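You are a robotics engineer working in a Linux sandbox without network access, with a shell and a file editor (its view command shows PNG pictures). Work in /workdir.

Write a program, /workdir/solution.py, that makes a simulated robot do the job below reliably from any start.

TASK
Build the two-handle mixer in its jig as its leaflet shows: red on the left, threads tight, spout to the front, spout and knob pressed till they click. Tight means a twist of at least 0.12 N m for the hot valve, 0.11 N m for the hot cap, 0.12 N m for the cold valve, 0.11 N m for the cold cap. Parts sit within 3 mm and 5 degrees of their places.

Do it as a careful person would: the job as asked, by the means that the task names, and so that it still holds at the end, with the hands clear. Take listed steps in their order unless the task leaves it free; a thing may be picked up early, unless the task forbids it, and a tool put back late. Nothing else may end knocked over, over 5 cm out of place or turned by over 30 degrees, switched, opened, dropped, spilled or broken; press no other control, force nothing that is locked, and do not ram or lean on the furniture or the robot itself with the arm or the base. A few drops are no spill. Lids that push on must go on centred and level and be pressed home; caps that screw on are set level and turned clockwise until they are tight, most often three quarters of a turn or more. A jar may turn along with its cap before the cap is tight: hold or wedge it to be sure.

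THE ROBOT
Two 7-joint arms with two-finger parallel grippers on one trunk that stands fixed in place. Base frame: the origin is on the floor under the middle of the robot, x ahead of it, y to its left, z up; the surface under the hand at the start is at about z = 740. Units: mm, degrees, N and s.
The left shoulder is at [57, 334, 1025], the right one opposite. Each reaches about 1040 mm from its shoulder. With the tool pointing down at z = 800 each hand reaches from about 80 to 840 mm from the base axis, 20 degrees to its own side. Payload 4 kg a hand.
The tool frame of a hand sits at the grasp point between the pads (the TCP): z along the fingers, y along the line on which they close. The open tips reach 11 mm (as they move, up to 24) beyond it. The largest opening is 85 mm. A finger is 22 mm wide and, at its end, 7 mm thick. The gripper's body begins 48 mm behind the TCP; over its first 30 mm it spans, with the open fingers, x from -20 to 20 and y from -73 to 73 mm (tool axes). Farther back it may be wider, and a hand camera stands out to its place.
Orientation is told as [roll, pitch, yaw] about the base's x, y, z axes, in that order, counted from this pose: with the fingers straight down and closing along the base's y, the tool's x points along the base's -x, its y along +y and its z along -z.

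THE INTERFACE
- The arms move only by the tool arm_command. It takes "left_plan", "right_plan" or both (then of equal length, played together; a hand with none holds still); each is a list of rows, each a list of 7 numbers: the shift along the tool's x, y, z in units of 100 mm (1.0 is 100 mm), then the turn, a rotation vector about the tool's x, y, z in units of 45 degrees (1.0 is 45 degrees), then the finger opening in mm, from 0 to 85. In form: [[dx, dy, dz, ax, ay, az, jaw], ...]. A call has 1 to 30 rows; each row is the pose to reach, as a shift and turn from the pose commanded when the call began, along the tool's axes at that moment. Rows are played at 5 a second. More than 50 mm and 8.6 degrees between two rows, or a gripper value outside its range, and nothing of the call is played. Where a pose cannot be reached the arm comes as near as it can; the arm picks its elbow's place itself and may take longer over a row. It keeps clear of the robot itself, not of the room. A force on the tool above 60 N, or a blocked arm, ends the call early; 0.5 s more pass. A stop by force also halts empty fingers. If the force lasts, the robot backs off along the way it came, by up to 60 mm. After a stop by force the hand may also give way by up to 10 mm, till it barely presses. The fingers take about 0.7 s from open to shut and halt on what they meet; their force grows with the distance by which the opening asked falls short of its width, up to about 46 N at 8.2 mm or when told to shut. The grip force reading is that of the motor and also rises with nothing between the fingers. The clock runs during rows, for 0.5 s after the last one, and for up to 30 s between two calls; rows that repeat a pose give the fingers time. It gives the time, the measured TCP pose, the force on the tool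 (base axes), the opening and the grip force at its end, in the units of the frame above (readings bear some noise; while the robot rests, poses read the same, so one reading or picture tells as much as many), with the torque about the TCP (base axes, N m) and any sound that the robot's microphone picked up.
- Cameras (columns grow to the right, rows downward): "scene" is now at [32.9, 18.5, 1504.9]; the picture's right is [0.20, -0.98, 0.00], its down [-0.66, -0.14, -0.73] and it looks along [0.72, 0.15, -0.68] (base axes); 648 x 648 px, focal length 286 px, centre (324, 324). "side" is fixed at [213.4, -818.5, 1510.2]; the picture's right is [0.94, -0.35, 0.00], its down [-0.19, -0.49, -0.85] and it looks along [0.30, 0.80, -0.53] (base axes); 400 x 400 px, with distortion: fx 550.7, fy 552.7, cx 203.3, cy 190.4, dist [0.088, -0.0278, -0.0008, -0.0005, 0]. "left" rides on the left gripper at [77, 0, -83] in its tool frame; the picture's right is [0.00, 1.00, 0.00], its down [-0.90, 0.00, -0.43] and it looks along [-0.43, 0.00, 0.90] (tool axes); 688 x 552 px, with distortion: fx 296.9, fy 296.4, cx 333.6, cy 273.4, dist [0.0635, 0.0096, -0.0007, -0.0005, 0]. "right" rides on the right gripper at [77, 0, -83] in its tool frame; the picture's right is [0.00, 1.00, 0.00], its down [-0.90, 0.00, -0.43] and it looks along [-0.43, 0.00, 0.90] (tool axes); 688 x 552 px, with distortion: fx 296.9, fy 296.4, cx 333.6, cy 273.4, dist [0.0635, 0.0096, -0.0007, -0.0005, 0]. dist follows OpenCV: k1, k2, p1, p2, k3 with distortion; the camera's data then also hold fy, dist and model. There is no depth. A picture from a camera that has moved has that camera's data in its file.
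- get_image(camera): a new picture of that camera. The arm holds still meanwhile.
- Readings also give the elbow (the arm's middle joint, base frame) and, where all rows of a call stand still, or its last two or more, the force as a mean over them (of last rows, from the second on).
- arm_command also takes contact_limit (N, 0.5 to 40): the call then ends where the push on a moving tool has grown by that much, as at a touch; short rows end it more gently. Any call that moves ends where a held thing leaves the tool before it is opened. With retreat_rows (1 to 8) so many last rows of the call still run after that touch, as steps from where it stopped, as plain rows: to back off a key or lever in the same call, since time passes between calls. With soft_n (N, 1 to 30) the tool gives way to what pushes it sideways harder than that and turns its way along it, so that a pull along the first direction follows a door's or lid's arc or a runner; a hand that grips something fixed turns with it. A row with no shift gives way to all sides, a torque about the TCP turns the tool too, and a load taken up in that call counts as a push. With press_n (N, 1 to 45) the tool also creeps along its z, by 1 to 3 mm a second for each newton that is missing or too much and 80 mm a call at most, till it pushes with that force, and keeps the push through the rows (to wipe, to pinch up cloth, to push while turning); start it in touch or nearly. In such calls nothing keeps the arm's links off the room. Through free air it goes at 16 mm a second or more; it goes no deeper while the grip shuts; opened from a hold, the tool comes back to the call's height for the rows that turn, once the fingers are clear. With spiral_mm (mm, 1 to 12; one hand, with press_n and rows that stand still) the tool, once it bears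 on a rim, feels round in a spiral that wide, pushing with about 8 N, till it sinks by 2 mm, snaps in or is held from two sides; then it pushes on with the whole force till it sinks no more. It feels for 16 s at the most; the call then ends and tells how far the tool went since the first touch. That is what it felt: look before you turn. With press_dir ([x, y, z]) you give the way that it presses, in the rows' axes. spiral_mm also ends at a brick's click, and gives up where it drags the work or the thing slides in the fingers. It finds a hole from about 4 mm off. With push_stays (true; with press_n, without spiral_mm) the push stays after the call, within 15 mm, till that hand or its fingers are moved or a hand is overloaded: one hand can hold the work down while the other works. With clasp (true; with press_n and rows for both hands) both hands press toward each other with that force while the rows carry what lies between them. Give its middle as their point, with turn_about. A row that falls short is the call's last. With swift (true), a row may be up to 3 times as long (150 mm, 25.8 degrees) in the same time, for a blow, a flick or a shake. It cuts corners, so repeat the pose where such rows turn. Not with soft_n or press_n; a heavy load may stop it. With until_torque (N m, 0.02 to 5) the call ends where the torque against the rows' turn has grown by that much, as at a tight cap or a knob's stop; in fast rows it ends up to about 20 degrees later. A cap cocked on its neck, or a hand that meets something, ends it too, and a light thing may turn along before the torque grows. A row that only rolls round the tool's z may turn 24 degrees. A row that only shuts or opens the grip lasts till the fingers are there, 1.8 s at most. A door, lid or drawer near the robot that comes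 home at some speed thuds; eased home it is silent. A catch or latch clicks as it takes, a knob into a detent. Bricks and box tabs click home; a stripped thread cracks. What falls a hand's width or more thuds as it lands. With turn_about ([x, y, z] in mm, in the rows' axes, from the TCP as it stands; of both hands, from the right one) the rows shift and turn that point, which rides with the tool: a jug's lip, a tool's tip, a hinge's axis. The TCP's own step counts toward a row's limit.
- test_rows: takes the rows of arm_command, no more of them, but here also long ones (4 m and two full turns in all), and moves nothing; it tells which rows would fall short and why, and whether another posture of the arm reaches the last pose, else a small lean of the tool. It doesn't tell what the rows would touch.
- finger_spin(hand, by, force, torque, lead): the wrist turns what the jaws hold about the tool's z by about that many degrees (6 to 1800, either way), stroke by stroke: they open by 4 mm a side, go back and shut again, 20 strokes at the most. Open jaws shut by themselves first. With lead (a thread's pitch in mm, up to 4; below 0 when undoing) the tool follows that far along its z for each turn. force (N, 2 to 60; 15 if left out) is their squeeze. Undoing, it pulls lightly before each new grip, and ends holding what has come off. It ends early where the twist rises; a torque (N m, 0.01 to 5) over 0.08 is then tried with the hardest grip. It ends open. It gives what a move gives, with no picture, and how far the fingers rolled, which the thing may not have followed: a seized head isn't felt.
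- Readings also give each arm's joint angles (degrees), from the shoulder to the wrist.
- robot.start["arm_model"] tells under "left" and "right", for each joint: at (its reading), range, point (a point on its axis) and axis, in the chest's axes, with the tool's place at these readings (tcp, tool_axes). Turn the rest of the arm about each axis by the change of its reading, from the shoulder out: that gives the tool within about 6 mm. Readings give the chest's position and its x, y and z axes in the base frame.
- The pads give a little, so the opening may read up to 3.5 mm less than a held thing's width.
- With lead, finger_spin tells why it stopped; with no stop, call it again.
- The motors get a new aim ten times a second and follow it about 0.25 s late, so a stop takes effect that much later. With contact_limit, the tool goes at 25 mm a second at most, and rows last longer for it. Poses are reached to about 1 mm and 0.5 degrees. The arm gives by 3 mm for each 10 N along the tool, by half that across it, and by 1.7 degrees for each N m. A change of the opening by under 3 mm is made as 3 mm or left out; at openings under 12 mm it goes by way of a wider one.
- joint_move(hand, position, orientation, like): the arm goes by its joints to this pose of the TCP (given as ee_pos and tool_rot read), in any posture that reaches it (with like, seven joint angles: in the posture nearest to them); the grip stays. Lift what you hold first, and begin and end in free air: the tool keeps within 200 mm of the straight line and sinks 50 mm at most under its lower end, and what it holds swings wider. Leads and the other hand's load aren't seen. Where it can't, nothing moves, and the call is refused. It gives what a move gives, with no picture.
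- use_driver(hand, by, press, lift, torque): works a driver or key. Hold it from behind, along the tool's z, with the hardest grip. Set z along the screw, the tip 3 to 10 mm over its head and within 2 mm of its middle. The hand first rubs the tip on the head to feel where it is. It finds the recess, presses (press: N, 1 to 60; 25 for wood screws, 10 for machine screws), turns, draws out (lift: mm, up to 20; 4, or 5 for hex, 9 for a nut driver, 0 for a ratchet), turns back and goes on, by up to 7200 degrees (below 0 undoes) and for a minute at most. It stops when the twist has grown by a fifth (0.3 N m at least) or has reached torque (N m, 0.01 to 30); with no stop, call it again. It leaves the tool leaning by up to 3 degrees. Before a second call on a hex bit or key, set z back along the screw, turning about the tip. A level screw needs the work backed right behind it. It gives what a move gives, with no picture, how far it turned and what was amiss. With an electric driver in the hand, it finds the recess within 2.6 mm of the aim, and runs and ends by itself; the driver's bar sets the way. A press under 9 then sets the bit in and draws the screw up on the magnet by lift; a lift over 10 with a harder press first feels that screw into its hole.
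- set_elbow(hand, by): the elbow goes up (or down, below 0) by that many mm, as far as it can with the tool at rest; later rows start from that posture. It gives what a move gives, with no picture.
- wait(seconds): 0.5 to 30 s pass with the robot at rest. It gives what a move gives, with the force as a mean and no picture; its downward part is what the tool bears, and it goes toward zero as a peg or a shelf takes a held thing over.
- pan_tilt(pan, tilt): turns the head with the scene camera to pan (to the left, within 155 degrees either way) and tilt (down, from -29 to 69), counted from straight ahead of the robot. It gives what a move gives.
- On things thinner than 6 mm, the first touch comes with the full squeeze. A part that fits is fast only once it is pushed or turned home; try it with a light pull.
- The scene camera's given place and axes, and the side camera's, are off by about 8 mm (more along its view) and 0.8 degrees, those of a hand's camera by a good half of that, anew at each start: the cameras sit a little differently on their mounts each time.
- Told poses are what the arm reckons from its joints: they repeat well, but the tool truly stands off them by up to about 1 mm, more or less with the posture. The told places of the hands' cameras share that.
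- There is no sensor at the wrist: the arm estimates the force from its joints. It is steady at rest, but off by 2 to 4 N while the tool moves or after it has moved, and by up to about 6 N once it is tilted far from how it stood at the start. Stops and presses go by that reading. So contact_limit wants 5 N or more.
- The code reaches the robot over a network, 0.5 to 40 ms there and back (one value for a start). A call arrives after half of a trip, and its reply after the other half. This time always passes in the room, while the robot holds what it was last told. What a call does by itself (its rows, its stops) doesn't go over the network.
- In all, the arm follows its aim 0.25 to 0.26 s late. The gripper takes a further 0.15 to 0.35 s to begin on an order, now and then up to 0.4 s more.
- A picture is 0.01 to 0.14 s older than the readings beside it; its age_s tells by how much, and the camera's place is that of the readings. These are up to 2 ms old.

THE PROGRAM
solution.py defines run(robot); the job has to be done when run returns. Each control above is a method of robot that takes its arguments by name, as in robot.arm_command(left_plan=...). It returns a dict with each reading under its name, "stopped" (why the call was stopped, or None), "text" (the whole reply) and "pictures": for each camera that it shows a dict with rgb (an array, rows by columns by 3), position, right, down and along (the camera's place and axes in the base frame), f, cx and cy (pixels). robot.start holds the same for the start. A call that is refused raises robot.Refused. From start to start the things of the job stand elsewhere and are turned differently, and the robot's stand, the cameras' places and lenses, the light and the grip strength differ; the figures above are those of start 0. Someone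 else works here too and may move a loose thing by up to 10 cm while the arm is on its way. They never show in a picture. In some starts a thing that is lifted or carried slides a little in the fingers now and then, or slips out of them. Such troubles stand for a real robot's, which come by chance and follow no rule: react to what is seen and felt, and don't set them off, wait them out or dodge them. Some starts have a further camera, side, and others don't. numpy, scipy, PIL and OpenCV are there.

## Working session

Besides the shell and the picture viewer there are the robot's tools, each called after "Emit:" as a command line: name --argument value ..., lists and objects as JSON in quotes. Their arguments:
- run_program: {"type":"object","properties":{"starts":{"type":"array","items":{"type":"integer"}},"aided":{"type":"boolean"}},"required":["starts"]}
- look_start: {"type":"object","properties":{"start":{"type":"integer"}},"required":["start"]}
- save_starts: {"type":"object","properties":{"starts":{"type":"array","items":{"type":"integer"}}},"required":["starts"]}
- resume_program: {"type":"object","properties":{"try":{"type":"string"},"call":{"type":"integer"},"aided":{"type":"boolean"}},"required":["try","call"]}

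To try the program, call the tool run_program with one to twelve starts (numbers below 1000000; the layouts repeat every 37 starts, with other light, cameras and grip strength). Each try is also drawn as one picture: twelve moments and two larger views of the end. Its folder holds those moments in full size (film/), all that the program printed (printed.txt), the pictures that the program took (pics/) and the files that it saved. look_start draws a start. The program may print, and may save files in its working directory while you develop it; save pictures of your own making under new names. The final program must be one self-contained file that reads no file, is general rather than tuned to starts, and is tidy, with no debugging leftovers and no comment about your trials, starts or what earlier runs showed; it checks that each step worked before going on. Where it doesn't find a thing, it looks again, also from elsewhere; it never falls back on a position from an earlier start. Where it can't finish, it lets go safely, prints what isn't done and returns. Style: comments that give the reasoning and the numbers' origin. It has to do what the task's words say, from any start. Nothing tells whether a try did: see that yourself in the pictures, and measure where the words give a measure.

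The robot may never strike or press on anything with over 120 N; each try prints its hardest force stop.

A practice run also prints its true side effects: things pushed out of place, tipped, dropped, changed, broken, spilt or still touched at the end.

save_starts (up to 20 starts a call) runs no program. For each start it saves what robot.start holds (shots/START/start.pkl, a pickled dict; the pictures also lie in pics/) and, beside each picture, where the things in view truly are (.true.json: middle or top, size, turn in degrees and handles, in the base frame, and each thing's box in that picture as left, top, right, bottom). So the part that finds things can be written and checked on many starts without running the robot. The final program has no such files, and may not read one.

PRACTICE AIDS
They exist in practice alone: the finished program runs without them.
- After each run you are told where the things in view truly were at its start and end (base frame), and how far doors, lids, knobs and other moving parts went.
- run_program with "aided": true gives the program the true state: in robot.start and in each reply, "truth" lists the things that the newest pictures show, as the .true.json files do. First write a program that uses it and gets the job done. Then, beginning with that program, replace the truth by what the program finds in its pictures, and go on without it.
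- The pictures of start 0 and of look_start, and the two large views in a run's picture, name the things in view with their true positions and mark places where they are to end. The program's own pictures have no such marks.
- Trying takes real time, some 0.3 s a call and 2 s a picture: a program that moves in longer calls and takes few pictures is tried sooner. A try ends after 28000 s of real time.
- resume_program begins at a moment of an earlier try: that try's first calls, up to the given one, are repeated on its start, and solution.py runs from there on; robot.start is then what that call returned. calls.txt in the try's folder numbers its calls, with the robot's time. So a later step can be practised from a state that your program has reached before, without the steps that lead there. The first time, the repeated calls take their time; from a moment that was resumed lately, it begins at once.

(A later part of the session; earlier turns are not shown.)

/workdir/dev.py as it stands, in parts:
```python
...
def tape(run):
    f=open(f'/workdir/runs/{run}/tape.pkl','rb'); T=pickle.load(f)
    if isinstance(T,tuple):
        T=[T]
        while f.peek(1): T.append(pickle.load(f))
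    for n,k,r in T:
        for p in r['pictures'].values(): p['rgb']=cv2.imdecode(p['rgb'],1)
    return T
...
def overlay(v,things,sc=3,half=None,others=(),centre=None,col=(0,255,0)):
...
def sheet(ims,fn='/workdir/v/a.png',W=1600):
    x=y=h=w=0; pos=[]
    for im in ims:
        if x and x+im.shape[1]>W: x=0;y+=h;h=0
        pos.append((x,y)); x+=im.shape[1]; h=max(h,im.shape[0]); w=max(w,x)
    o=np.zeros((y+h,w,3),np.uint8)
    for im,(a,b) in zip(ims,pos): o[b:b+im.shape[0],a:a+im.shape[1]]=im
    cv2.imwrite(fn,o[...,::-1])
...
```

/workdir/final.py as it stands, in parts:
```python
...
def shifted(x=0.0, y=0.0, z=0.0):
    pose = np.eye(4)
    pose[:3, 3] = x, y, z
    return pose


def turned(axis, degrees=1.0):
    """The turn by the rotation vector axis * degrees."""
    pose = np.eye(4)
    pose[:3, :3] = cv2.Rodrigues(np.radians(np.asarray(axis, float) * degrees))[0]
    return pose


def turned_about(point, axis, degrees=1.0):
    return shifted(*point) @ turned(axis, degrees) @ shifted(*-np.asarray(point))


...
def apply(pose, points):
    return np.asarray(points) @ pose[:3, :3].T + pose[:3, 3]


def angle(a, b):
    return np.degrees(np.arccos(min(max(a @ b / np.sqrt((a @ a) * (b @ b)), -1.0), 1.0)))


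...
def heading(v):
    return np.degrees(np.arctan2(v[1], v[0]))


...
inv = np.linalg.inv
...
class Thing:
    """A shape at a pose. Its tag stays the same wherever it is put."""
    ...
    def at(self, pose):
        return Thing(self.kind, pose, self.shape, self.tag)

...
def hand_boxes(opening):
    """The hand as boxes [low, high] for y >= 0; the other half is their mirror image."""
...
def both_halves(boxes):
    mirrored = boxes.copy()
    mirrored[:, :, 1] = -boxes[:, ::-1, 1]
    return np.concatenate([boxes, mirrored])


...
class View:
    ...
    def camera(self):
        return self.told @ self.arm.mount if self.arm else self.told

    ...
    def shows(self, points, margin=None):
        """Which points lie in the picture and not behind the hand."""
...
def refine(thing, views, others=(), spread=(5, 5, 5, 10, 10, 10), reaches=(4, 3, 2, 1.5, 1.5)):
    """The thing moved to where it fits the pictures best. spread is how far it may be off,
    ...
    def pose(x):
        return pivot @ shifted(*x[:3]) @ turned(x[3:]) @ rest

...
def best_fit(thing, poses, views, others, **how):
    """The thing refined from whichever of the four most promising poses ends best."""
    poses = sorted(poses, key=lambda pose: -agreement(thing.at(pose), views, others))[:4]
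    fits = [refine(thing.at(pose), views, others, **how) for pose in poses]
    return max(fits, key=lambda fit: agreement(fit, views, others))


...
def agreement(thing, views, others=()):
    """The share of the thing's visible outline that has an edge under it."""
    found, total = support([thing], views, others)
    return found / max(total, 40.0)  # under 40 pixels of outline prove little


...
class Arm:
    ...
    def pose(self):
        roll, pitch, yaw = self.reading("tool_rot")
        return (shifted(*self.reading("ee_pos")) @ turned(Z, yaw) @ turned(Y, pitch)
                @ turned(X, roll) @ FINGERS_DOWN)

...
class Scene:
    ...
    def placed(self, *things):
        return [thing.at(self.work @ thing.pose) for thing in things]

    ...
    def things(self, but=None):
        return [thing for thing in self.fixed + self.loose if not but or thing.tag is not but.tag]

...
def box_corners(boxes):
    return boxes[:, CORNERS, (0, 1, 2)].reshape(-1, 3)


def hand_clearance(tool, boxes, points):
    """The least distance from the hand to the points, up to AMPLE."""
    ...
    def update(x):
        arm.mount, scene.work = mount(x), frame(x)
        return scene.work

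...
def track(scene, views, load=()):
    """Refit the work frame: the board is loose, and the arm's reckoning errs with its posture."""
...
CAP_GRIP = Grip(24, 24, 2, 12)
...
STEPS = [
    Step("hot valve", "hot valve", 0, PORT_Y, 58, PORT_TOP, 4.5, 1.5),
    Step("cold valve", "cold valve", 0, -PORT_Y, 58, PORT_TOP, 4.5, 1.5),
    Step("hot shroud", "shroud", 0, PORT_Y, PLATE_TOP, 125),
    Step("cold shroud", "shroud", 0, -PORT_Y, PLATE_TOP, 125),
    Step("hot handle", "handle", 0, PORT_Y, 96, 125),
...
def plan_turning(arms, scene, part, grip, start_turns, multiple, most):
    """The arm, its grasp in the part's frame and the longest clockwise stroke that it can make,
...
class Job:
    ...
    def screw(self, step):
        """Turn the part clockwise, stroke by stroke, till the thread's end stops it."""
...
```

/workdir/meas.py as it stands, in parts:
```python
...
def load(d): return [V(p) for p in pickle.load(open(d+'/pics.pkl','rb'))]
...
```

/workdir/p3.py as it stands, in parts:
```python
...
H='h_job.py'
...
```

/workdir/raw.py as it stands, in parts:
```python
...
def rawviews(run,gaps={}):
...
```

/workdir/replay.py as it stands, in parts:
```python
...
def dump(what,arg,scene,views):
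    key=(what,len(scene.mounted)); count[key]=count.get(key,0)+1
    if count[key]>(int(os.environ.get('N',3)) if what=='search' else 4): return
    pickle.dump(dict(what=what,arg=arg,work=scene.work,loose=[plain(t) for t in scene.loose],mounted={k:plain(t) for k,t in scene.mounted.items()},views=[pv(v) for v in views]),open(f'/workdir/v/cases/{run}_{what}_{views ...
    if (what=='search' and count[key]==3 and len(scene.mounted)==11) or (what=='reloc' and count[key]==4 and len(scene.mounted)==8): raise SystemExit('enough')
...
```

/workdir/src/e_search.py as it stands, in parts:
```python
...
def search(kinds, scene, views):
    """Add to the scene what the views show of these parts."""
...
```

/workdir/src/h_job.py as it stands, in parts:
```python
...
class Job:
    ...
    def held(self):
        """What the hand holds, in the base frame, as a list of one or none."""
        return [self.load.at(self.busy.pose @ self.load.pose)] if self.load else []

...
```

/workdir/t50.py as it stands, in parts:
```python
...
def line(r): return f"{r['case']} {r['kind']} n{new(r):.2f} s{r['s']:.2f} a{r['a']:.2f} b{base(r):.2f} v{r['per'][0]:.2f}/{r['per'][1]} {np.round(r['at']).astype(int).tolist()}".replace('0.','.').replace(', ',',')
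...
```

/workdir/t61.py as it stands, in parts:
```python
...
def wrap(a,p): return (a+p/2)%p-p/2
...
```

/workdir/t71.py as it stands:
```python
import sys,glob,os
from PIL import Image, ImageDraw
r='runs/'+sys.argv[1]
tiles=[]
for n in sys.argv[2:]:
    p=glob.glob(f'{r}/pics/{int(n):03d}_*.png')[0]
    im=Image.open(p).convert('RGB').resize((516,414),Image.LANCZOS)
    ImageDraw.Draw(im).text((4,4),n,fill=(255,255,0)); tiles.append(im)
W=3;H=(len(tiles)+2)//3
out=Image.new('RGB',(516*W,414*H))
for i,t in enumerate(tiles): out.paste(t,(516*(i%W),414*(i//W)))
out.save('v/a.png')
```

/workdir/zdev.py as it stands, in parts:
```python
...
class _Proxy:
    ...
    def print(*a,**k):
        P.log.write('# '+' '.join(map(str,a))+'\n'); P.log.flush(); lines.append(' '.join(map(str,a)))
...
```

View /workdir/v/a.png

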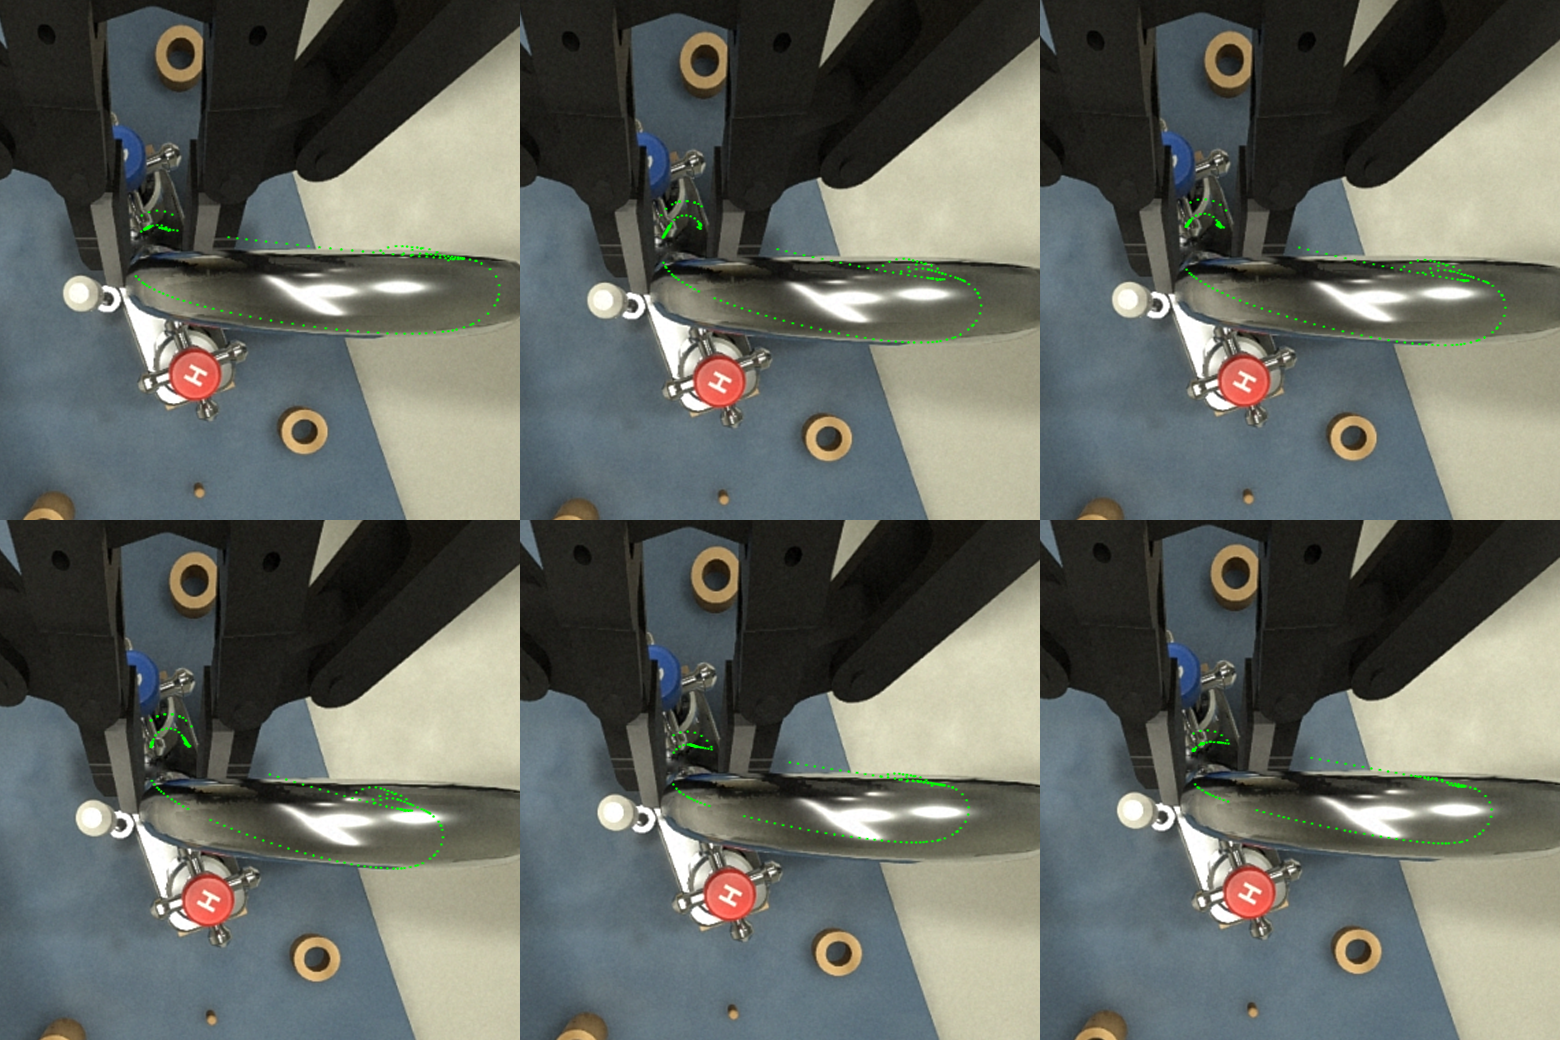

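```bash
cd /workdir && cat > t73.py <<'EOF'
from raw import *
V,scene=rawviews('045_start1998',{500:32,508:17,516:17})
vs=[V[496],V[498],V[500]]
search(['spout'],scene,vs); sp=scene.loose[0]; sp=refine(sp,vs,scene.things(sp))
tool=V[500].tool@shifted(z=40); held=inv(tool)@sp.pose
ims=[]
t0=time.time()
for n in(508,516):
    v=V[n]; R=[]
    for d in range(0,30,2):
     for x in range(-9,10,3):
      for sw in range(-24,13,3):
        for spin in (-4,0,4,8,12):
            p=v.tool@shifted(x)@turned_about((0,0,15),Y,sw)@held@shifted(z=-d)@turned(Z,spin)
            R.append((agreement(Thing('spout',p),[v]),d,x,sw,spin,p))
    R.sort(key=lambda r:-r[0]); F=[]
    for r in R[:30]:
        f=refine(Thing('spout',r[-1]),[v],spread=(2,2,2,3,3,3),reaches=(8,6,4,3,2,1.5)); F.append((agreement(f,[v]),r,f))
    F.sort(key=lambda r:-r[0])
    for k,(a,r,f) in enumerate(F[:8]):
        h=inv(v.tool)@f.pose
        print(n,np.round(r[0],2),r[1:5],'foot',apply(inv(scene.work),f.pose[:3,3]),f.pose[:3,2],round(heading(f.pose[:3,0])),round(a,2),'pad in spout',apply(inv(h),(0,0,12)))
        if k<3: ims.append(overlay(v,[f],sc=520,half=190))
print(time.time()-t0)
sheet(ims)
EOF
python t73.py
```

```text
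508 0.36 (28, 9, -9, 8) foot [ 3.76 -5.83 68.94] [-0.04  0.14  0.99] 159 0.61 pad in spout [ -4.65  12.17 118.87]
508 0.33 (26, 9, -9, 8) foot [ 2.26 -6.62 69.34] [-0.01  0.14  0.99] 158 0.58 pad in spout [ -3.39  11.45 118.56]
508 0.35 (28, 6, -12, 8) foot [  1.01 -11.73  71.71] [0.   0.16 0.99] 158 0.58 pad in spout [ -1.73   9.87 116.64]
508 0.3 (24, 9, -9, 8) foot [ 1.54 -8.41 71.62] [0.01 0.14 0.99] 157 0.57 pad in spout [ -0.86  10.23 116.5 ]
508 0.32 (28, -6, -6, 12) foot [-10.14 -15.87  61.43] [0.1  0.06 0.99] 159 0.51 pad in spout [  5.4   -4.06 127.87]
508 0.36 (26, -6, -6, 12) foot [ -7.2  -17.83  66.07] [0.03 0.1  0.99] 159 0.5 pad in spout [ -0.98  -4.48 123.41]
508 0.3 (28, 9, -12, 8) foot [ 1.96 -8.51 72.48] [0.02 0.15 0.99] 159 0.49 pad in spout [  0.83  11.67 115.51]
508 0.35 (22, -6, -6, 12) foot [ -6.33 -17.99  69.06] [0.05 0.09 0.99] 159 0.49 pad in spout [  2.03  -4.39 120.4 ]
516 0.38 (28, 9, -9, 8) foot [ 2.98 -4.73 69.23] [-0.02  0.14  0.99] 158 0.63 pad in spout [ -4.51  12.31 118.19]
516 0.29 (26, 6, -9, 4) foot [ 4.95 -7.15 71.3 ] [-0.03  0.15  0.99] 158 0.61 pad in spout [ -2.94  11.46 116.41]
516 0.32 (28, 6, -9, 4) foot [ 4.39 -7.84 69.71] [-0.02  0.15  0.99] 158 0.6 pad in spout [ -2.75  11.61 118.01]
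516 0.3 (28, 6, -12, 8) foot [-1.08 -9.55 70.3 ] [0.02 0.16 0.99] 158 0.56 pad in spout [ -2.57  10.5  117.55]
516 0.31 (26, 3, -12, 4) foot [ -2.81 -10.94  69.37] [0.02 0.17 0.99] 157 0.54 pad in spout [ -3.92   9.5  118.66]
516 0.32 (24, 3, -12, 4) foot [-0.82 -9.99 71.24] [0.03 0.16 0.99] 157 0.54 pad in spout [ -1.6   10.13 116.69]
516 0.3 (22, 3, -12, 4) foot [ -0.71 -10.71  72.56] [0.04 0.16 0.99] 157 0.51 pad in spout [ -0.31   9.6  115.49]
516 0.29 (22, -9, -6, 8) foot [ -3.81 -22.24  70.8 ] [0.02 0.13 0.99] 158 0.5 pad in spout [  0.43  -5.44 119.04]
36.68498778343201
```

View /workdir/v/a.png

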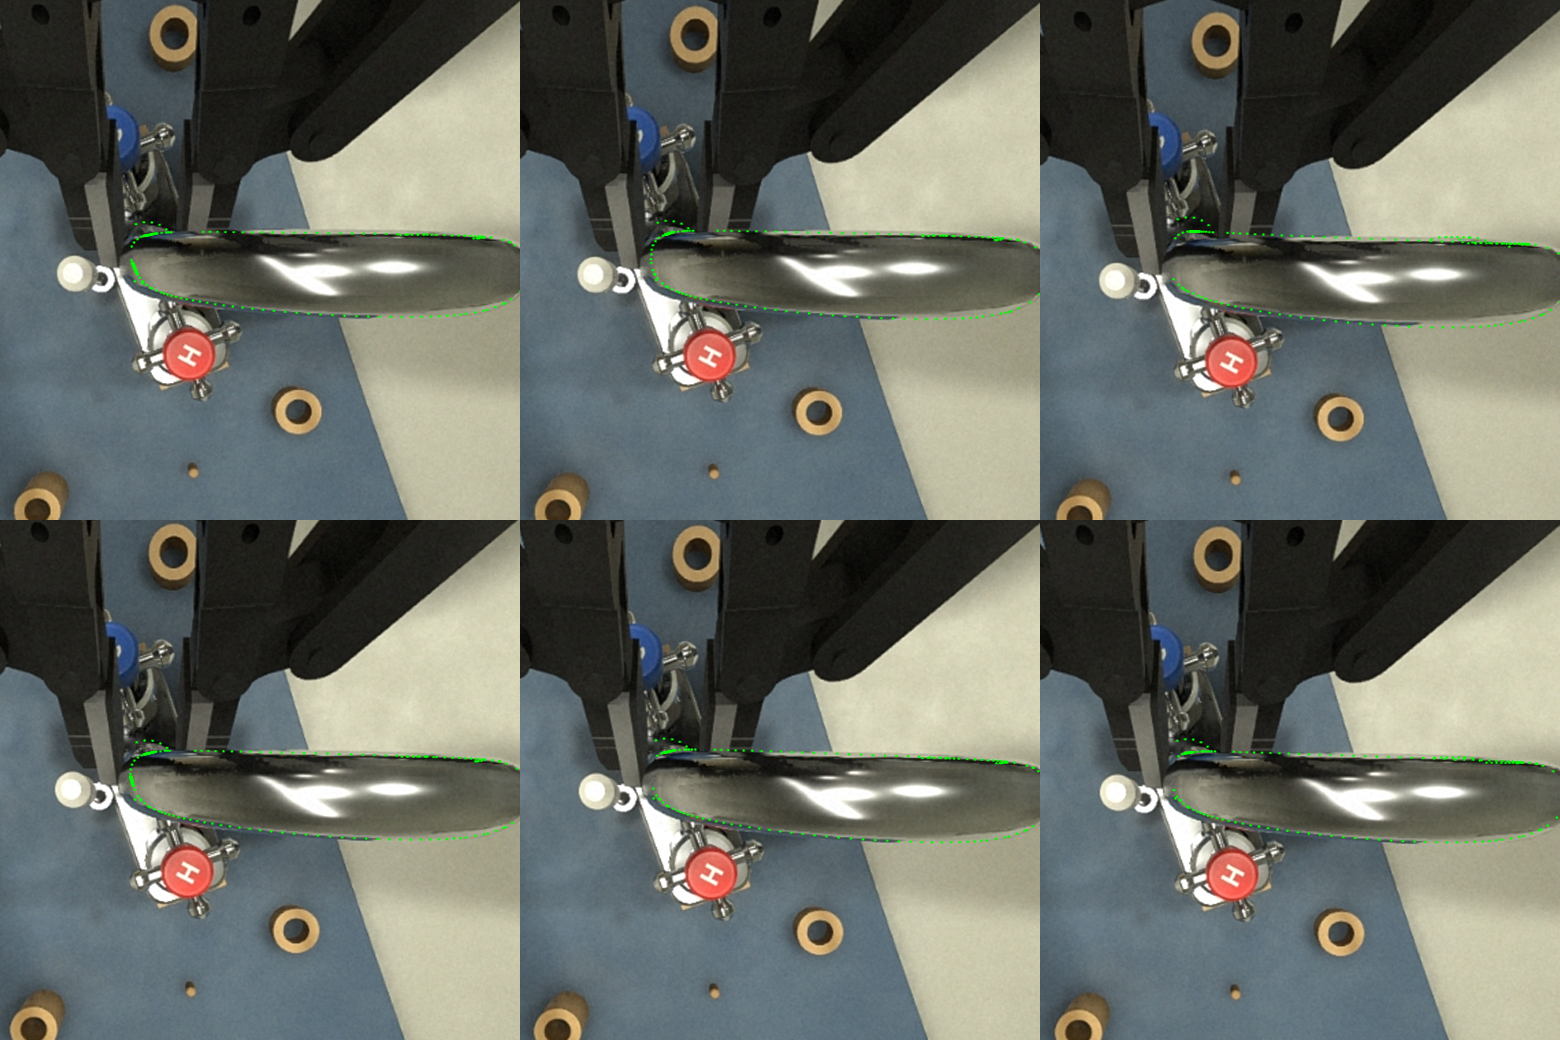

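```bash
cd /workdir && cat > t74.py <<'EOF'
from raw import *
run=sys.argv[1]
V,scene=rawviews(run)
print(scene.work[:3,3],heading(scene.work[:3,0]))
ns=sorted(V)
for k,n in enumerate(ns):
    if n<240: continue
    v=V[n]; out=[]
    s=Scene(scene.work); s.keep_out=[]
    if np.linalg.norm(v.camera[:3,3]-apply(s.work,100*Z))>330 or not v.shows(apply(s.work,np.array([[0,0,100.]]))).all(): continue
    try: track(s,[v])
    except Trouble: pass
    for y in (51,-51):
        ps=[s.work@shifted(0,y,96)@turned(Z,a) for a in (-8,-4,0,4,8)]
        cap=Thing('hot cap',s.work@shifted(0,y,116))
        f=best_fit(Thing('handle',None),ps,[v],[],spread=(1,1,1,.2,.2,5))
        out.append(f"{wrap(heading(f.pose[:3,0]),90):5.1f} ({agreement(f,[v]):.2f})")
    print(n,v.arm.name,out,s.work[:2,3],round(heading(s.work[:3,0]),2))
EOF
python t74.py 045_start2011; cat t61.py
```

```text
0.6647970713518887
0.6542540843530669
[699.38  49.66 750.  ] 0.031371027114103
243 left [' -9.8 (0.11)', '  6.4 (0.07)'] [699.74  49.81] 0.04
252 left ['  1.4 (0.10)', '  0.2 (0.07)'] [700.06  50.24] 0.01
266 right ['  0.9 (0.12)', '-11.6 (0.17)'] [699.38  49.64] 0.04
276 right [' -6.8 (0.08)', '  7.1 (0.12)'] [699.6   49.74] 0.03
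290 left [' -2.4 (0.17)', '  3.1 (0.08)'] [700.11  50.51] 0.04
301 left [' -1.6 (0.55)', '  5.1 (0.08)'] [699.79  50.08] 0.0
303 left [' -2.1 (0.50)', ' -5.1 (0.09)'] [700.4  50. ] 0.04
316 right [' -2.1 (0.55)', ' -5.5 (0.20)'] [699.51  49.57] 0.01
327 right [' -1.7 (0.50)', '  0.0 (0.54)'] [699.78  49.88] 0.02
329 right [' -1.1 (0.55)', ' -0.7 (0.52)'] [699.71  49.75] 0.02
343 left [' -2.5 (0.30)', '  0.1 (0.56)'] [699.77  50.31] 0.03
353 left [' -0.8 (0.38)', ' -0.3 (0.56)'] [700.15  50.32] 0.02
355 left [' -1.2 (0.38)', '  0.1 (0.43)'] [700.74  50.4 ] 0.0
407 right [' -2.4 (0.38)', ' -1.6 (0.30)'] [699.5   49.84] 0.03
417 right [' -1.8 (0.39)', ' -2.1 (0.35)'] [699.74  50.24] 0.03
420 left [' -2.2 (0.38)', ' -1.1 (0.36)'] [700.26  50.04] 0.01
481 right [' -1.7 (0.38)', '-10.3 (0.19)'] [699.89  50.19] 0.04
488 left [' -2.1 (0.41)', ' -5.7 (0.36)'] [700.13  50.04] 0.03
490 left [' -2.3 (0.32)', ' -5.4 (0.31)'] [699.99  50.2 ] 0.01
503 right [' -2.4 (0.48)', ' -5.9 (0.21)'] [699.78  49.83] 0.02
505 right [' -0.5 (0.37)', ' -3.6 (0.19)'] [699.3   49.47] 0.03
515 right [' -1.6 (0.34)', ' -4.2 (0.26)'] [699.8   50.01] 0.04
531 left [' -2.9 (0.35)', ' -5.3 (0.39)'] [700.19  50.47] 0.01
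533 left [' -2.2 (0.37)', ' -5.7 (0.34)'] [700.24  50.17] 0.02
547 left [' -1.2 (0.24)', ' -5.2 (0.39)'] [700.09  50.5 ] 0.02
555 left [' -2.0 (0.33)', ' -5.5 (0.39)'] [700.35  50.47] 0.0
569 left [' -1.7 (0.17)', '  6.5 (0.16)'] [700.74  49.99] 0.03
579 left [' -2.0 (0.21)', ' -5.6 (0.33)'] [699.98  50.95] 0.03
581 left [' -1.9 (0.29)', ' -5.3 (0.24)'] [700.07  50.61] 0.03
604 left [' -2.1 (0.35)', ' -5.5 (0.35)'] [699.86  50.6 ] 0.03
606 left [' -1.9 (0.38)', ' -8.3 (0.25)'] [700.43  50.47] 0.03
609 left [' -1.0 (0.35)', ' -5.9 (0.29)'] [700.43  50.82] 0.01
611 left [' -2.9 (0.29)', ' -5.5 (0.38)'] [699.77  50.52] 0.04
613 left [' -1.5 (0.34)', ' -5.2 (0.28)'] [700.31  50.29] 0.03
615 left [' -1.7 (0.34)', ' -1.5 (0.30)'] [700.18  50.44] 0.04
import pickle,sys,glob,re
def wrap(a,p): return (a+p/2)%p-p/2
for run in sorted(glob.glob('runs/03[01]_start*')) if len(sys.argv)<2 else sorted(glob.glob(f'runs/{sys.argv[1]}_start*')):
    f=open(run+'/tape.pkl','rb'); H={1:[],-1:[]}; n=0; hub=None
    while f.peek(1):
        name,kw,r=pickle.load(f); T=r.get('truth') or []
        for t in T:
            if t['name']=='tap body': hub=t['centre']
        if name=='get_image' and hub:
          for t in T:
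            if t['name']=='cross handle' and 854<t['centre'][2]<858:
                s=1 if t['centre'][1]>hub[1] else -1
                cap=[c for c in T if c['name'].endswith('cap') and abs(c['centre'][1]-t['centre'][1])<5 and c['centre'][2]>870]
                e=(round(wrap(t['yaw'],90)),'' if not cap else 'c' if cap[0]['centre'][2]>875.5 else 'T')
                if not H[s] or H[s][-1][1:]!=e: H[s].append((n,*e))
        n+=1
    log=open(run+'/log.txt').read()
    for s,w in ((1,'hot'),(-1,'cold')):
        m=[round(wrap(float(x),90),1) for x in re.findall(rf'# measure {w} handle .*? yaw (\S+)',log)]
        print(run[5:].replace('_start',':'),w[0],m,' '.join(f'{y}{c}' for n,y,c in H[s]))
```

```bash
cd /workdir && for b in 036 038 041 043; do python t61.py $b; done 2>&1 | awk '{printf "%-52s", $0; if (NR%3==0) print ""}'; python t71.py 045_start2011 407 417 420 481 488 490; awk '$1>=355 && $1<=440' runs/045_start2011/calls.txt | sed 's/ s arm_command//' | tr '\n' ';'
```

```text
036:25 h [-9.2, -3.0, -1.8, -1.4] -6 -1 -2 -2c -1c -2T036:25 c [-3.0, 1.7, 1.2] -2 0 0c 0T                036:26 h [0.9, -0.1] -1 0 0c -1T 0T -1T             
036:26 c [0.3, -0.9, 0.1] 0 0c 0T                   036:27 h [1.7, -1.4, -0.5] 1 -1 -1c -1T             036:27 c [0.8, 0.4, 0.1] 0 0c 0T                    
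036:28 h [2.9, -0.5, 1.7] 1 1c 1T                   036:28 c [-1.6, 5.2, 2.1, 4.1] 0 2 2c 2T            036:29 h [1.7, -0.3] 0 1 1c 0T                      
036:29 c [1.3, -0.6, 1.3] 3 -1 -1c -1T              036:30 h [0.4, -1.3, 1.0] 0 0c 0T                   036:30 c [-0.6, 0.6, -1.2] -1 0 -1 -1c 0c -1T       
036:31 h [-2.8, -1.6, -1.8] -4 -2 -2c -2T           036:31 c [-0.1, -1.8, 0.2] -1 -1c -1T               036:33 h [0.7, -2.7] -2 -2c -2T                     
036:33 c [-2.4, 0.3, -3.0] -1 -1c -1T               036:34 h []                                         036:34 c []                                         
038:15 h [2.3, 1.2, 0.2] 0 1 1c 0T                  038:15 c [-0.4, 2.7] 1 1c 1T                        038:21 h [1.8] 0 0c -1T 0T -1T 10T 11T 19T          
038:21 c [-2.4, 0.1] -1 -1c -1T 10T 11T             038:3 h [2.2, 0.2, -0.4] 0 0c 0T                    038:3 c [1.4, -1.3] 0 0c 0T                         
038:34 h [1.5, 0.0] 0 0c 0T                         038:34 c [0.6, -0.8] 1 1c 2c 1T                     038:35 h [2.5, 0.1, -0.1] 1 1c 1T                   
038:35 c [-0.5, -0.8] 0 -1 -1c 0c -1T               038:36 h [0.5, -0.9] 0 0c 0T                        038:36 c [-0.3, -1.1, -0.3] 1 1c 1T                 
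038:6 h [1.7, 0.6] 0 0c 0T                          038:6 c [1.7, -1.8] 1 1c 1T                         038:66 h [-2.4, -3.6, 0.6, -0.7] -3 0 0c -1T 0T -1T 
038:66 c [1.8, 7.2] 4 4c 3T 4T                      038:70 h [2.1, 0.2, -0.1] 0 0c 0T                   038:70 c [-0.7, 0.2] 1 1c 1T                        
041:111 h [2.4, 1.8, 2.1] 1 1c 0T 1T                041:111 c [1.8, -0.8] 1 0 0c 0T                     041:113 h [1.5, -0.6] 0 0c -1T 0T                   
041:113 c [0.0, -1.8] 1 1c 0T 1T                    041:116 h [0.9] -1 -1c -1T                          041:116 c [2.5, 2.5] 5 4 4c 4T                      
041:118 h [0.3, -0.4] -1 -1c -1T                    041:118 c [-0.1, -2.3] -3 -3c -3T                   041:124 h [-0.9, -1.4] -1 -1c -1T                   
041:124 c [-1.3, -1.7] 1 1c 0T 1T                   041:125 h [4.3, 2.9, 0.1, -2.2] 2 -1 -1c -1T        041:125 c [1.6, 5.5] 4 4c 4T                        
041:128 h [2.0, 0.2] 0 0c 0T 1T 0T                  041:128 c [-1.5, 0.5] 0 0c 0T                       041:132 h [1.5, -1.1] -1 -1c -1T 0T -1T             
041:132 c [0.8, 5.1] 2 2c 3c 2T                     041:143 h [2.8, -1.4, 2.9] 1 1c 1T 0T 1T            041:143 c [-0.8, -0.9] -1 -1c -2T -1T               
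043:200 h [1.4, 1.2] 1 1c 1T 2T 1T                  043:200 c [-0.9, -0.6] 0 -1 -1c 0c -1T              043:205 h [0.8, 0.4] 0 0c 0T                        
043:205 c [-0.3, 0.0] 0 0c 0T                       043:209 h [-4.4, 2.4, 2.4] -4 2 2c 2T               043:209 c [4.0, 2.8, 2.5] 4 3 2 2c 2T               
043:215 h [-0.6, -0.2] 0 0c 0T                      043:215 c [-0.2, -0.1] 0 0c 0T                      043:226 h [0.3, -1.0] 0 0c 0T                       
043:226 c [0.2, 1.0] 0 0c 0T                        043:232 h [0.7, 0.6] 0 0c 0T                        043:232 c [0.5, -0.1] 0 0c 0T                       
043:235 h [-0.4, -0.1] 0 0c 0T                      043:235 c [6.2, 0.0, -0.2] 6 0 0c -1T 0T            043:239 h [2.8, 2.8] 3 3c 2T 3T 2T 3T               
043:239 c [-1.2, -1.3] -1 -1c -2T -1T               043:246 h [1.0, 0.4] 1 1c 1T                        043:246 c [1.6, 1.2] 1 1c 1T                        
355 770.9 s get_image;356 771.7;357 773.1;358 774.3;359 776.1;360 780.0;361 780.0 s get_image;362 780.9;363 782.1;364 782.8;365 784.2;366 785.5;367 786.7;368 787.8;369 789.0;370 789.0 s get_image;371 793.7;372 798.2;373 798.3 s get_image;374 799.9;375 801.3;376 802.7;377 806.7;378 807.8;379 811.8;380 813.1;381 817.0;382 818.1;383 822.1;384 823.4;385 827.4;386 828.5;387 832.6;388 833.9;389 837.8;390 839.0;391 842.9;392 844.2;393 848.2;394 849.4;395 853.4;396 854.7;397 858.7;398 859.8;399 863.7;400 864.9;401 868.8;402 869.9;403 873.9;404 875.0;405 878.9;406 880.0;407 884.0;408 885.3;409 888.5;410 889.3;411 890.2;412 891.4;413 894.1;414 895.2;415 896.6;416 897.7;417 898.8;418 904.1;419 908.5;420 908.5 s get_image;421 912.3;422 912.3 s get_image;423 918.5;424 918.5 s get_image;425 919.4;426 921.5;427 922.7;428 923.8;429 925.8;430 929.6;431 929.7 s get_image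;432 930.7;433 932.8;434 933.9;435 935.2;436 939.1;437 942.7;438 942.7 s get_image;439 945.3;440 945.3 s get_image;
```

View /workdir/v/a.png

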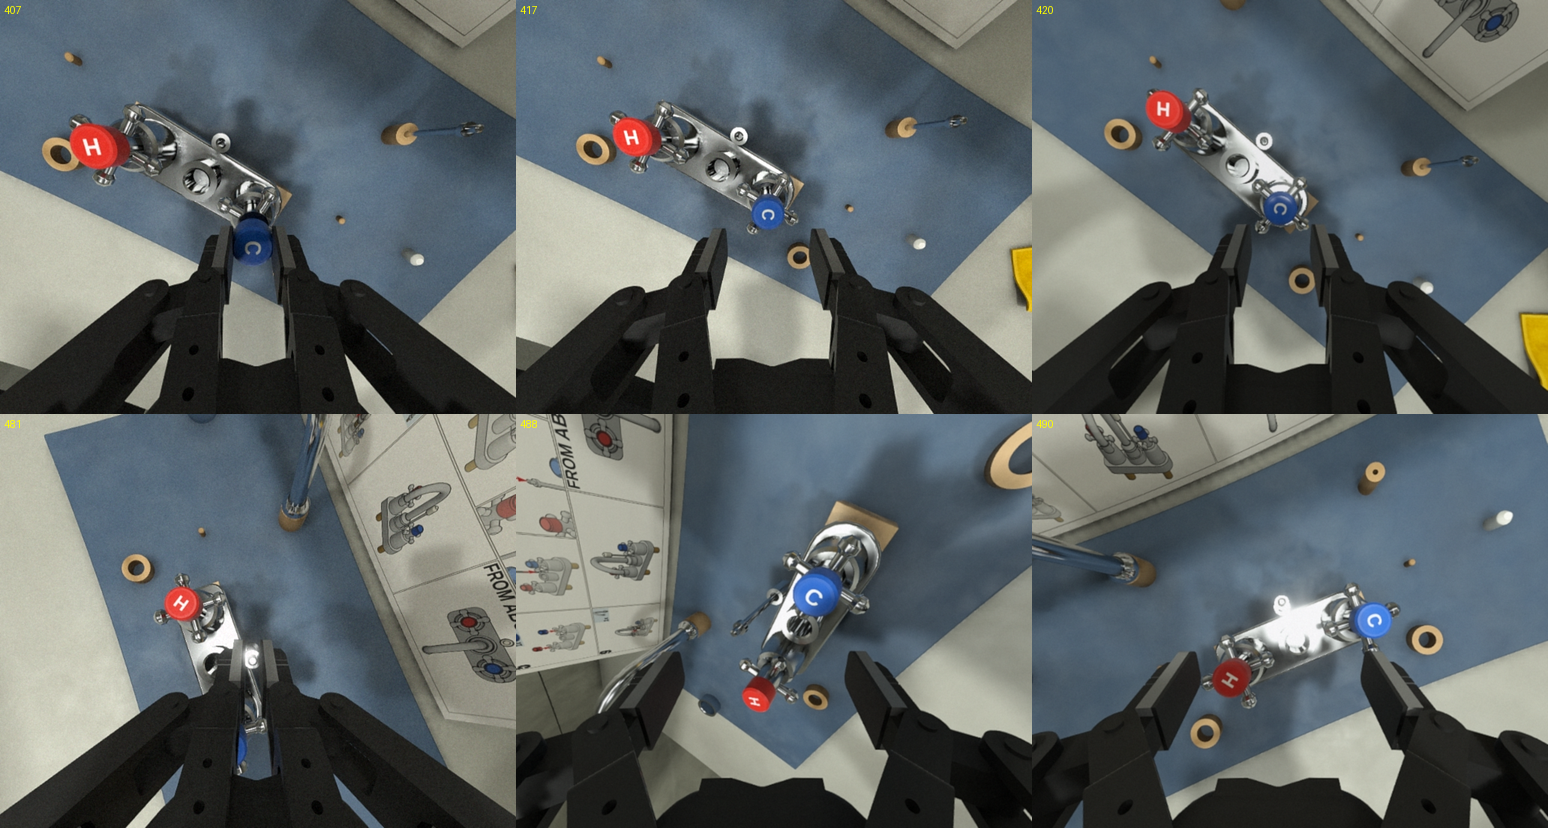

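```bash
cd /workdir && cp solution.py v/final_044.py && cat > solution.py <<'EOF'
def run(robot):
    r=robot.get_image(camera='left')
    for t in r['truth']:
        if 'valve' in t['name'] or 'handle' in t['name'] or 'cap' in t['name']: print(t['name'],t['centre'],t['yaw'])
EOF
awk '$1>=110 && $1<=215' runs/045_start2011/calls.txt | sed 's/ s arm_command//' | tr '\n' ';'; cat > t75.py <<'EOF'
import pickle,sys,glob
def wrap(a,p): return (a+p/2)%p-p/2
for run in sorted(r for b in sys.argv[1:] for r in glob.glob(f'runs/{b}_start*')):
    f=open(run+'/tape.pkl','rb'); H={'hot valve':[],'cold valve':[]}; n=0
    while f.peek(1):
        name,kw,r=pickle.load(f)
        if name=='get_image':
          for t in r.get('truth') or []:
            if t['name'] in H and 841<t['centre'][2]<843:
                e=round(t['yaw'])
                if not H[t['name']] or H[t['name']][-1]!=e: H[t['name']].append(e)
    print(run[5:].replace('_start',':'),*[' '.join(map(str,h[:5]))+' |' for h in H.values()])
EOF
python t75.py 036 038 041 043 | awk '{printf "%-52s", $0; if (NR%3==0) print ""}'
```

```text
110 279.1 s get_image;111 285.1;112 285.1 s get_image;113 287.6;114 287.7 s get_image;115 288.5;116 290.1;117 291.2;118 292.4;119 296.4;120 296.4 s get_image;121 297.3;122 298.5;123 299.2;124 300.8;125 302.0;126 303.2;127 304.4;128 305.5;129 305.5 s get_image;130 308.9;131 308.9 s get_image;132 309.8;133 311.2;134 313.1;135 317.2;136 318.3;137 321.9;138 323.0;139 328.7;140 329.9;141 333.6;142 335.4;143 340.4;144 341.5;145 345.0;146 346.1;147 350.4;148 351.3;149 353.1;150 354.0;151 357.6;152 359.3;153 364.5;154 366.2;155 367.9;156 369.8;157 373.4;158 375.3;159 379.8;160 380.9;161 384.5;162 386.3;163 390.4;164 391.6;165 395.1;166 396.2;167 402.0;168 403.1;169 406.8;170 408.8;171 412.3;172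 413.2;173 414.1;174 415.3;175 419.0;176 420.3;177 421.4;178 422.5;179 423.6;180 429.0;181 432.3;182 432.3 s get_image;183 437.5;184 437.5 s get_image;185 438.7;186 440.2;187 446.9;188 448.3;189 448.3 s get_image;190 451.1;191 451.1 s get_image;192 456.9;193 456.9 s get_image;194 467.0;195 467.0 s get_image;196 472.2;197 472.2 s get_image;198 474.8;199 474.8 s get_image;200 475.6;201 477.0;202 478.9;203 480.0;204 485.8;205 485.8 s get_image;206 486.7;207 490.4;208 491.5;209 492.7;210 493.9;211 495.2;212 496.1;213 497.2;214 497.3 s get_image;215 502.3;036:25 138 | -131 -130 -131 -130 -131 |             036:26 94 95 94 95 94 | 90 |                        036:27 167 | 80 |                                   
036:28 104 105 104 105 | 90 89 90 |                 036:29 -174 -173 -174 -173 -174 | -160 |            036:30 88 | 90 |                                    
036:31 180 -180 180 -180 180 | 91 |                 036:33 118 | -130 |                                 036:34  |  |                                        
038:15 -153 | 70 71 70 |                            038:21 40 51 59 | -141 -140 -141 -130 -129 |        038:3 140 | -140 |                                  
038:34 174 175 174 175 174 | -130 -129 -130 |       038:35 -120 | 100 |                                 038:36 140 | -71 -70 -71 -70 -71 |                  
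038:6 95 | 80 |                                     038:66 178 | -170 |                                 038:70 115 116 115 | 90 |                           
041:111 108 109 108 109 108 | 100 101 100 101 |     041:113 120 | 100 |                                 041:116 142 143 142 143 142 | -170 |                
041:118 109 110 109 110 109 | 160 |                 041:124 80 | -170 |                                 041:125 139 | -170 -169 -170 |                      
041:128 148 | -170 |                                041:132 41 | 100 |                                  041:143 163 164 163 164 163 | -170 -169 -170 |      
043:200 -150 -149 -150 -149 -150 | -170 -169 -170 | 043:205 137 | -125 |                                043:209 140 | -90 |                                 
043:215 85 | 160 |                                  043:226 104 | 149 150 149 150 149 |                 043:232 140 141 140 141 140 | 90 91 |               
043:235 80 | -171 -170 -171 -170 -171 |             043:239 116 | -170 -169 -170 |                      043:246 139 140 139 | -90 -89 -90 |                 
```

Emit:
resume_program --try "045_start2011" --call 373 --aided true

```text
start 2011: the program ran to its end; ended at 798 s after 1 calls; force stops 0; side effects: none; picture: runs/046_start2011/film.png
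truly, at the start (base frame, mm): bell shroud middle [568.0, 243.0, 766.0], turned -82.0 degrees; cross handle middle [709.0, 214.0, 760.0], turned 33.0 degrees; bell shroud middle [635.0, -165.0, 769.0], turned -90.0 degrees; cross handle middle [725.0, -110.0, 760.0], turned -90.0 degrees; spout ring middle [780.0, 367.0, 758.0], turned -101.0 degrees; waste rod middle [830.0, -100.0, 797.0], turned -90.0 degrees; hot valve middle [540.0, -32.0, 751.0], turned -66.0 degrees; hot cap middle [669.0, 398.0, 753.0], turned -68.0 degrees; cold valve middle [635.0, -90.0, 784.0], turned -90.0 degrees; cold cap middle [635.0, -240.0, 757.0], turned -90.0 degrees; swan spout middle [840.0, 236.0, 834.0], turned -180.0 degrees; rod knob middle [730.0, -210.0, 760.0], turned -90.0 degrees; tap body middle [707.0, 50.0, 793.0], turned -90.0 degrees; tap board middle [740.0, 50.0, 763.0], turned -90.0 degrees
truly, at the end (base frame, mm): bell shroud middle [701.0, 101.0, 825.0], turned 151.0 degrees; cross handle middle [700.0, 101.0, 856.0], turned -2.0 degrees; bell shroud middle [700.0, 0.0, 825.0], turned -138.0 degrees; cross handle middle [700.0, -1.0, 856.0], turned -91.0 degrees; spout ring middle [780.0, 367.0, 758.0], turned -101.0 degrees; waste rod middle [830.0, -100.0, 797.0], turned -90.0 degrees; hot valve middle [701.0, 102.0, 842.0], turned 80.0 degrees; hot cap middle [701.0, 102.0, 874.0], turned 125.0 degrees; cold valve middle [700.0, 0.0, 842.0], turned -170.0 degrees; cold cap middle [700.0, 0.0, 877.0], turned -153.0 degrees; swan spout middle [840.0, 237.0, 834.0], turned -179.0 degrees; rod knob middle [730.0, -210.0, 760.0], turned -90.0 degrees; tap body middle [707.0, 50.0, 793.0], turned -90.0 degrees; tap board middle [740.0, 50.0, 763.0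], turned -90.0 degrees; mixer leaflet middle [1017.0, 105.0, 873.0], turned -89.0 degrees
cross handle [700.0, 101.0, 856.0] -2.0
cross handle [700.0, -1.0, 856.0] -91.0
hot valve [701.0, 102.0, 842.0] 80.0
hot cap [701.0, 102.0, 874.0] 125.0
cold valve [700.0, 0.0, 842.0] -170.0
cold cap [700.0, 0.0, 877.0] -153.0
```

```bash
cd /workdir && cp v/final_044.py solution.py && cat > t76.py <<'EOF'
from raw import *
V,scene=rawviews('045_start2011')
T=tape('043_start209'); st=T[0][2]
m={n:(v.arm.mount,v.arm.board_colour) for v in V.values() for n in [v.arm.name]}
pickle.dump((scene.work,m,{k:v for k,v in st.items() if k not in('pictures','truth')}),open('v/state2011.pkl','wb'))
readings=dict(st); arms=[Arm(None,readings,n) for n in('left','right')]
for s in STEPS[:8]:
    scene.mounted[s.name]=Thing(s.kind,shifted(s.x,s.y,s.home))
part=scene.mounted['cold cap']
arm,grasp,stroke=plan_turning(arms,scene,part.at(scene.work@part.pose),CAP_GRIP,range(0,360,20),10,300)
print(arm.name,stroke,angle(grasp[:3,2],-Z)); print(grasp)
h=scene.placed(scene.mounted['cold handle'])[0].cloud
for op in (24,34):
    print(op,[round(hand_clearance(scene.work@part.pose@turned(Z,-t)@grasp,hand_boxes(op),h),1) for t in range(0,stroke+1,10)], apply(part.pose@grasp,box_corners(both_halves(hand_boxes(op)[:1])))[:,2].min())
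print(inv(scene.work@part.pose)@V[420].tool@shifted(z=40))
EOF
python t76.py
```

```text
left 130 19.999999999999993
[[ 0.72  0.64  0.26 -5.7 ]
 [ 0.6  -0.77  0.22 -4.79]
 [ 0.34  0.   -0.94 27.45]
 [ 0.    0.    0.    1.  ]]
24 [3.2, 3.2, 3.2, 3.2, 3.2, 3.2, 3.2, 3.2, 3.3, 3.2, 3.2, 3.2, 3.2, 3.2] 116.88854687145286
34 [6.6, 5.8, 5.9, 6.9, 7.5, 6.9, 5.9, 5.8, 6.6, 6.6, 5.8, 5.9, 6.9, 7.5] 117.64711653243548
[[ 0.72  0.65  0.26 -4.98]
 [ 0.61 -0.76  0.22 -4.83]
 [ 0.35  0.   -0.94 31.86]
 [ 0.    0.    0.    1.  ]]
```

```bash
cd /workdir && cp final.py solution.py && cat >> solution.py <<'EOF'

import pickle
def run(robot):
    work,m,st=pickle.load(open('/workdir/v/state2011.pkl','rb'))
    st.update(robot.wait(seconds=0.5))
    class R:
        start=st; Refused=robot.Refused
        def __getattr__(s,name):
            def call(**kw):
                r=getattr(robot,name)(**kw)
                if name=='arm_command':
                    rows=kw['left_plan']; line=f"{len(rows)} jaw{rows[-1][6]:.0f} z{r['left_ee_pos'][2]} F{r['left_ft_force']} T{r['left_torque'][2]} g{r['left_finger_gap']} {(r['stopped'] or '')[:10]}"
                    if len(rows)>1 and (rows[-1][6]==0 or job.turned.get('cold cap',0)>900) :
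                        p=robot.get_image(camera='left')
                        print(line.replace(', ',','),[(t['name'][5:8],t['yaw']) for t in p['truth'] if t['name'] in('cross handle','cold valve','cold cap') and t['centre'][1]<20])
                return r
            return call
    job=Job(R()); job.scene=scene=Scene(work)
    for a in job.arms: a.mount,a.board_colour=m[a.name]; a.mount_doubt=2.0
    for s in STEPS[:8]: scene.mounted[s.name]=Thing(s.kind,shifted(s.x,s.y,s.home))
    job.busy=job.arms[0]
    job.screw(STEPS[7])
EOF
```

```text
(no output)
```

Emit:
resume_program --try "045_start2011" --call 373 --aided true

```text
start 2011: the program ran to its end; ended at 927 s after 75 calls; force stops 0; side effects: none; picture: runs/047_start2011/film.png
truly, at the start (base frame, mm): bell shroud middle [568.0, 243.0, 766.0], turned -82.0 degrees; cross handle middle [709.0, 214.0, 760.0], turned 33.0 degrees; bell shroud middle [635.0, -165.0, 769.0], turned -90.0 degrees; cross handle middle [725.0, -110.0, 760.0], turned -90.0 degrees; spout ring middle [780.0, 367.0, 758.0], turned -101.0 degrees; waste rod middle [830.0, -100.0, 797.0], turned -90.0 degrees; hot valve middle [540.0, -32.0, 751.0], turned -66.0 degrees; hot cap middle [669.0, 398.0, 753.0], turned -68.0 degrees; cold valve middle [635.0, -90.0, 784.0], turned -90.0 degrees; cold cap middle [635.0, -240.0, 757.0], turned -90.0 degrees; swan spout middle [840.0, 236.0, 834.0], turned -180.0 degrees; rod knob middle [730.0, -210.0, 760.0], turned -90.0 degrees; tap body middle [707.0, 50.0, 793.0], turned -90.0 degrees; tap board middle [740.0, 50.0, 763.0], turned -90.0 degrees
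truly, at the end (base frame, mm): bell shroud middle [701.0, 101.0, 825.0], turned 151.0 degrees; cross handle middle [700.0, 101.0, 856.0], turned -2.0 degrees; bell shroud middle [700.0, -1.0, 825.0], turned -138.0 degrees; cross handle middle [700.0, -1.0, 856.0], turned -91.0 degrees; spout ring middle [780.0, 367.0, 758.0], turned -101.0 degrees; waste rod middle [830.0, -100.0, 797.0], turned -90.0 degrees; hot cap middle [701.0, 101.0, 874.0], turned 125.0 degrees; cold cap middle [700.0, -1.0, 874.0], turned 173.0 degrees; swan spout middle [839.0, 236.0, 834.0], turned -179.0 degrees; rod knob middle [730.0, -210.0, 760.0], turned -90.0 degrees; tap body middle [707.0, 50.0, 793.0], turned -90.0 degrees; tap board middle [740.0, 50.0, 763.0], turned -90.0 degrees; mixer leaflet middle [1017.0, 105.0, 873.0], turned -89.0 degrees
18 jaw0 z895.1 F[-0.9,-3.2,0.8] T-0.09 g24.0  [(' ha', -91.0), ('cap', 67.0)]
18 jaw0 z895.5 F[0.7,-0.1,2.8] T-0.05 g23.5  [(' ha', -91.0), ('cap', -72.0)]
18 jaw0 z894.3 F[-0.8,1.2,2.0] T-0.02 g23.5  [(' ha', -91.0), ('cap', 148.0)]
18 jaw0 z893.5 F[1.8,0.8,1.5] T-0.17 g23.5  [(' ha', -91.0), ('cap', 8.0)]
18 jaw0 z893.5 F[-0.2,-0.6,1.6] T-0.08 g23.5  [(' ha', -91.0), ('cap', -133.0)]
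18 jaw0 z893.4 F[0.1,-0.5,1.3] T-0.13 g23.5  [(' ha', -91.0), ('cap', 87.0)]
18 jaw0 z892.8 F[-1.2,-2.0,1.5] T-0.15 g24.0  [(' ha', -91.0), ('cap', -54.0)]
18 jaw34 z893.0 F[-0.1,2.3,0.7] T0.19 g33.7  [(' ha', -91.0), ('cap', -54.0)]
18 jaw0 z893.4 F[0.9,0.2,0.3] T0.17 g23.5  [(' ha', -91.0), ('cap', -174.0)]
18 jaw34 z892.7 F[1.2,2.7,1.7] T0.37 g34.3  [(' ha', -91.0), ('cap', -174.0)]
18 jaw0 z893.1 F[-3.1,0.9,-0.3] T0.23 g24.0  [(' ha', -91.0), ('cap', 174.0)]
18 jaw34 z893.1 F[0.3,2.3,0.3] T0.2 g33.7  [(' ha', -91.0), ('cap', 174.0)]
18 jaw0 z893.0 F[0.9,3.0,0.6] T-0.1 g23.5 stopped in [(' ha', -87.0), ('cap', 177.0)]
16 jaw0 z892.9 F[2.2,1.8,0.4] T-0.06 g24.0 stopped in [(' ha', -87.0), ('cap', 178.0)]
15 jaw0 z892.9 F[1.3,1.9,1.9] T0.09 g23.5 stopped in [(' ha', -89.0), ('cap', 175.0)]
5 jaw34 z892.9 F[0.9,1.4,1.3] T0.3 g34.3  [(' ha', -89.0), ('cap', 175.0)]
4 jaw0 z893.0 F[-0.2,2.1,-0.2] T0.4 g24.0  [(' ha', -91.0), ('cap', 173.0)]
3 jaw34 z930.5 F[2.0,2.4,1.2] T0.05 g34.1  [(' ha', -91.0), ('cap', 173.0)]
17 jaw85 z926.6 F[-1.0,3.0,-0.5] T0.14 g85.1  [(' ha', -91.0), ('cap', 173.0)]
14 jaw85 z930.4 F[-0.5,1.8,1.1] T0.13 g85.1  [(' ha', -91.0), ('cap', 173.0)]
```

```bash
cd /workdir && cp v/final_044.py solution.py
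```

```text
(no output)
```

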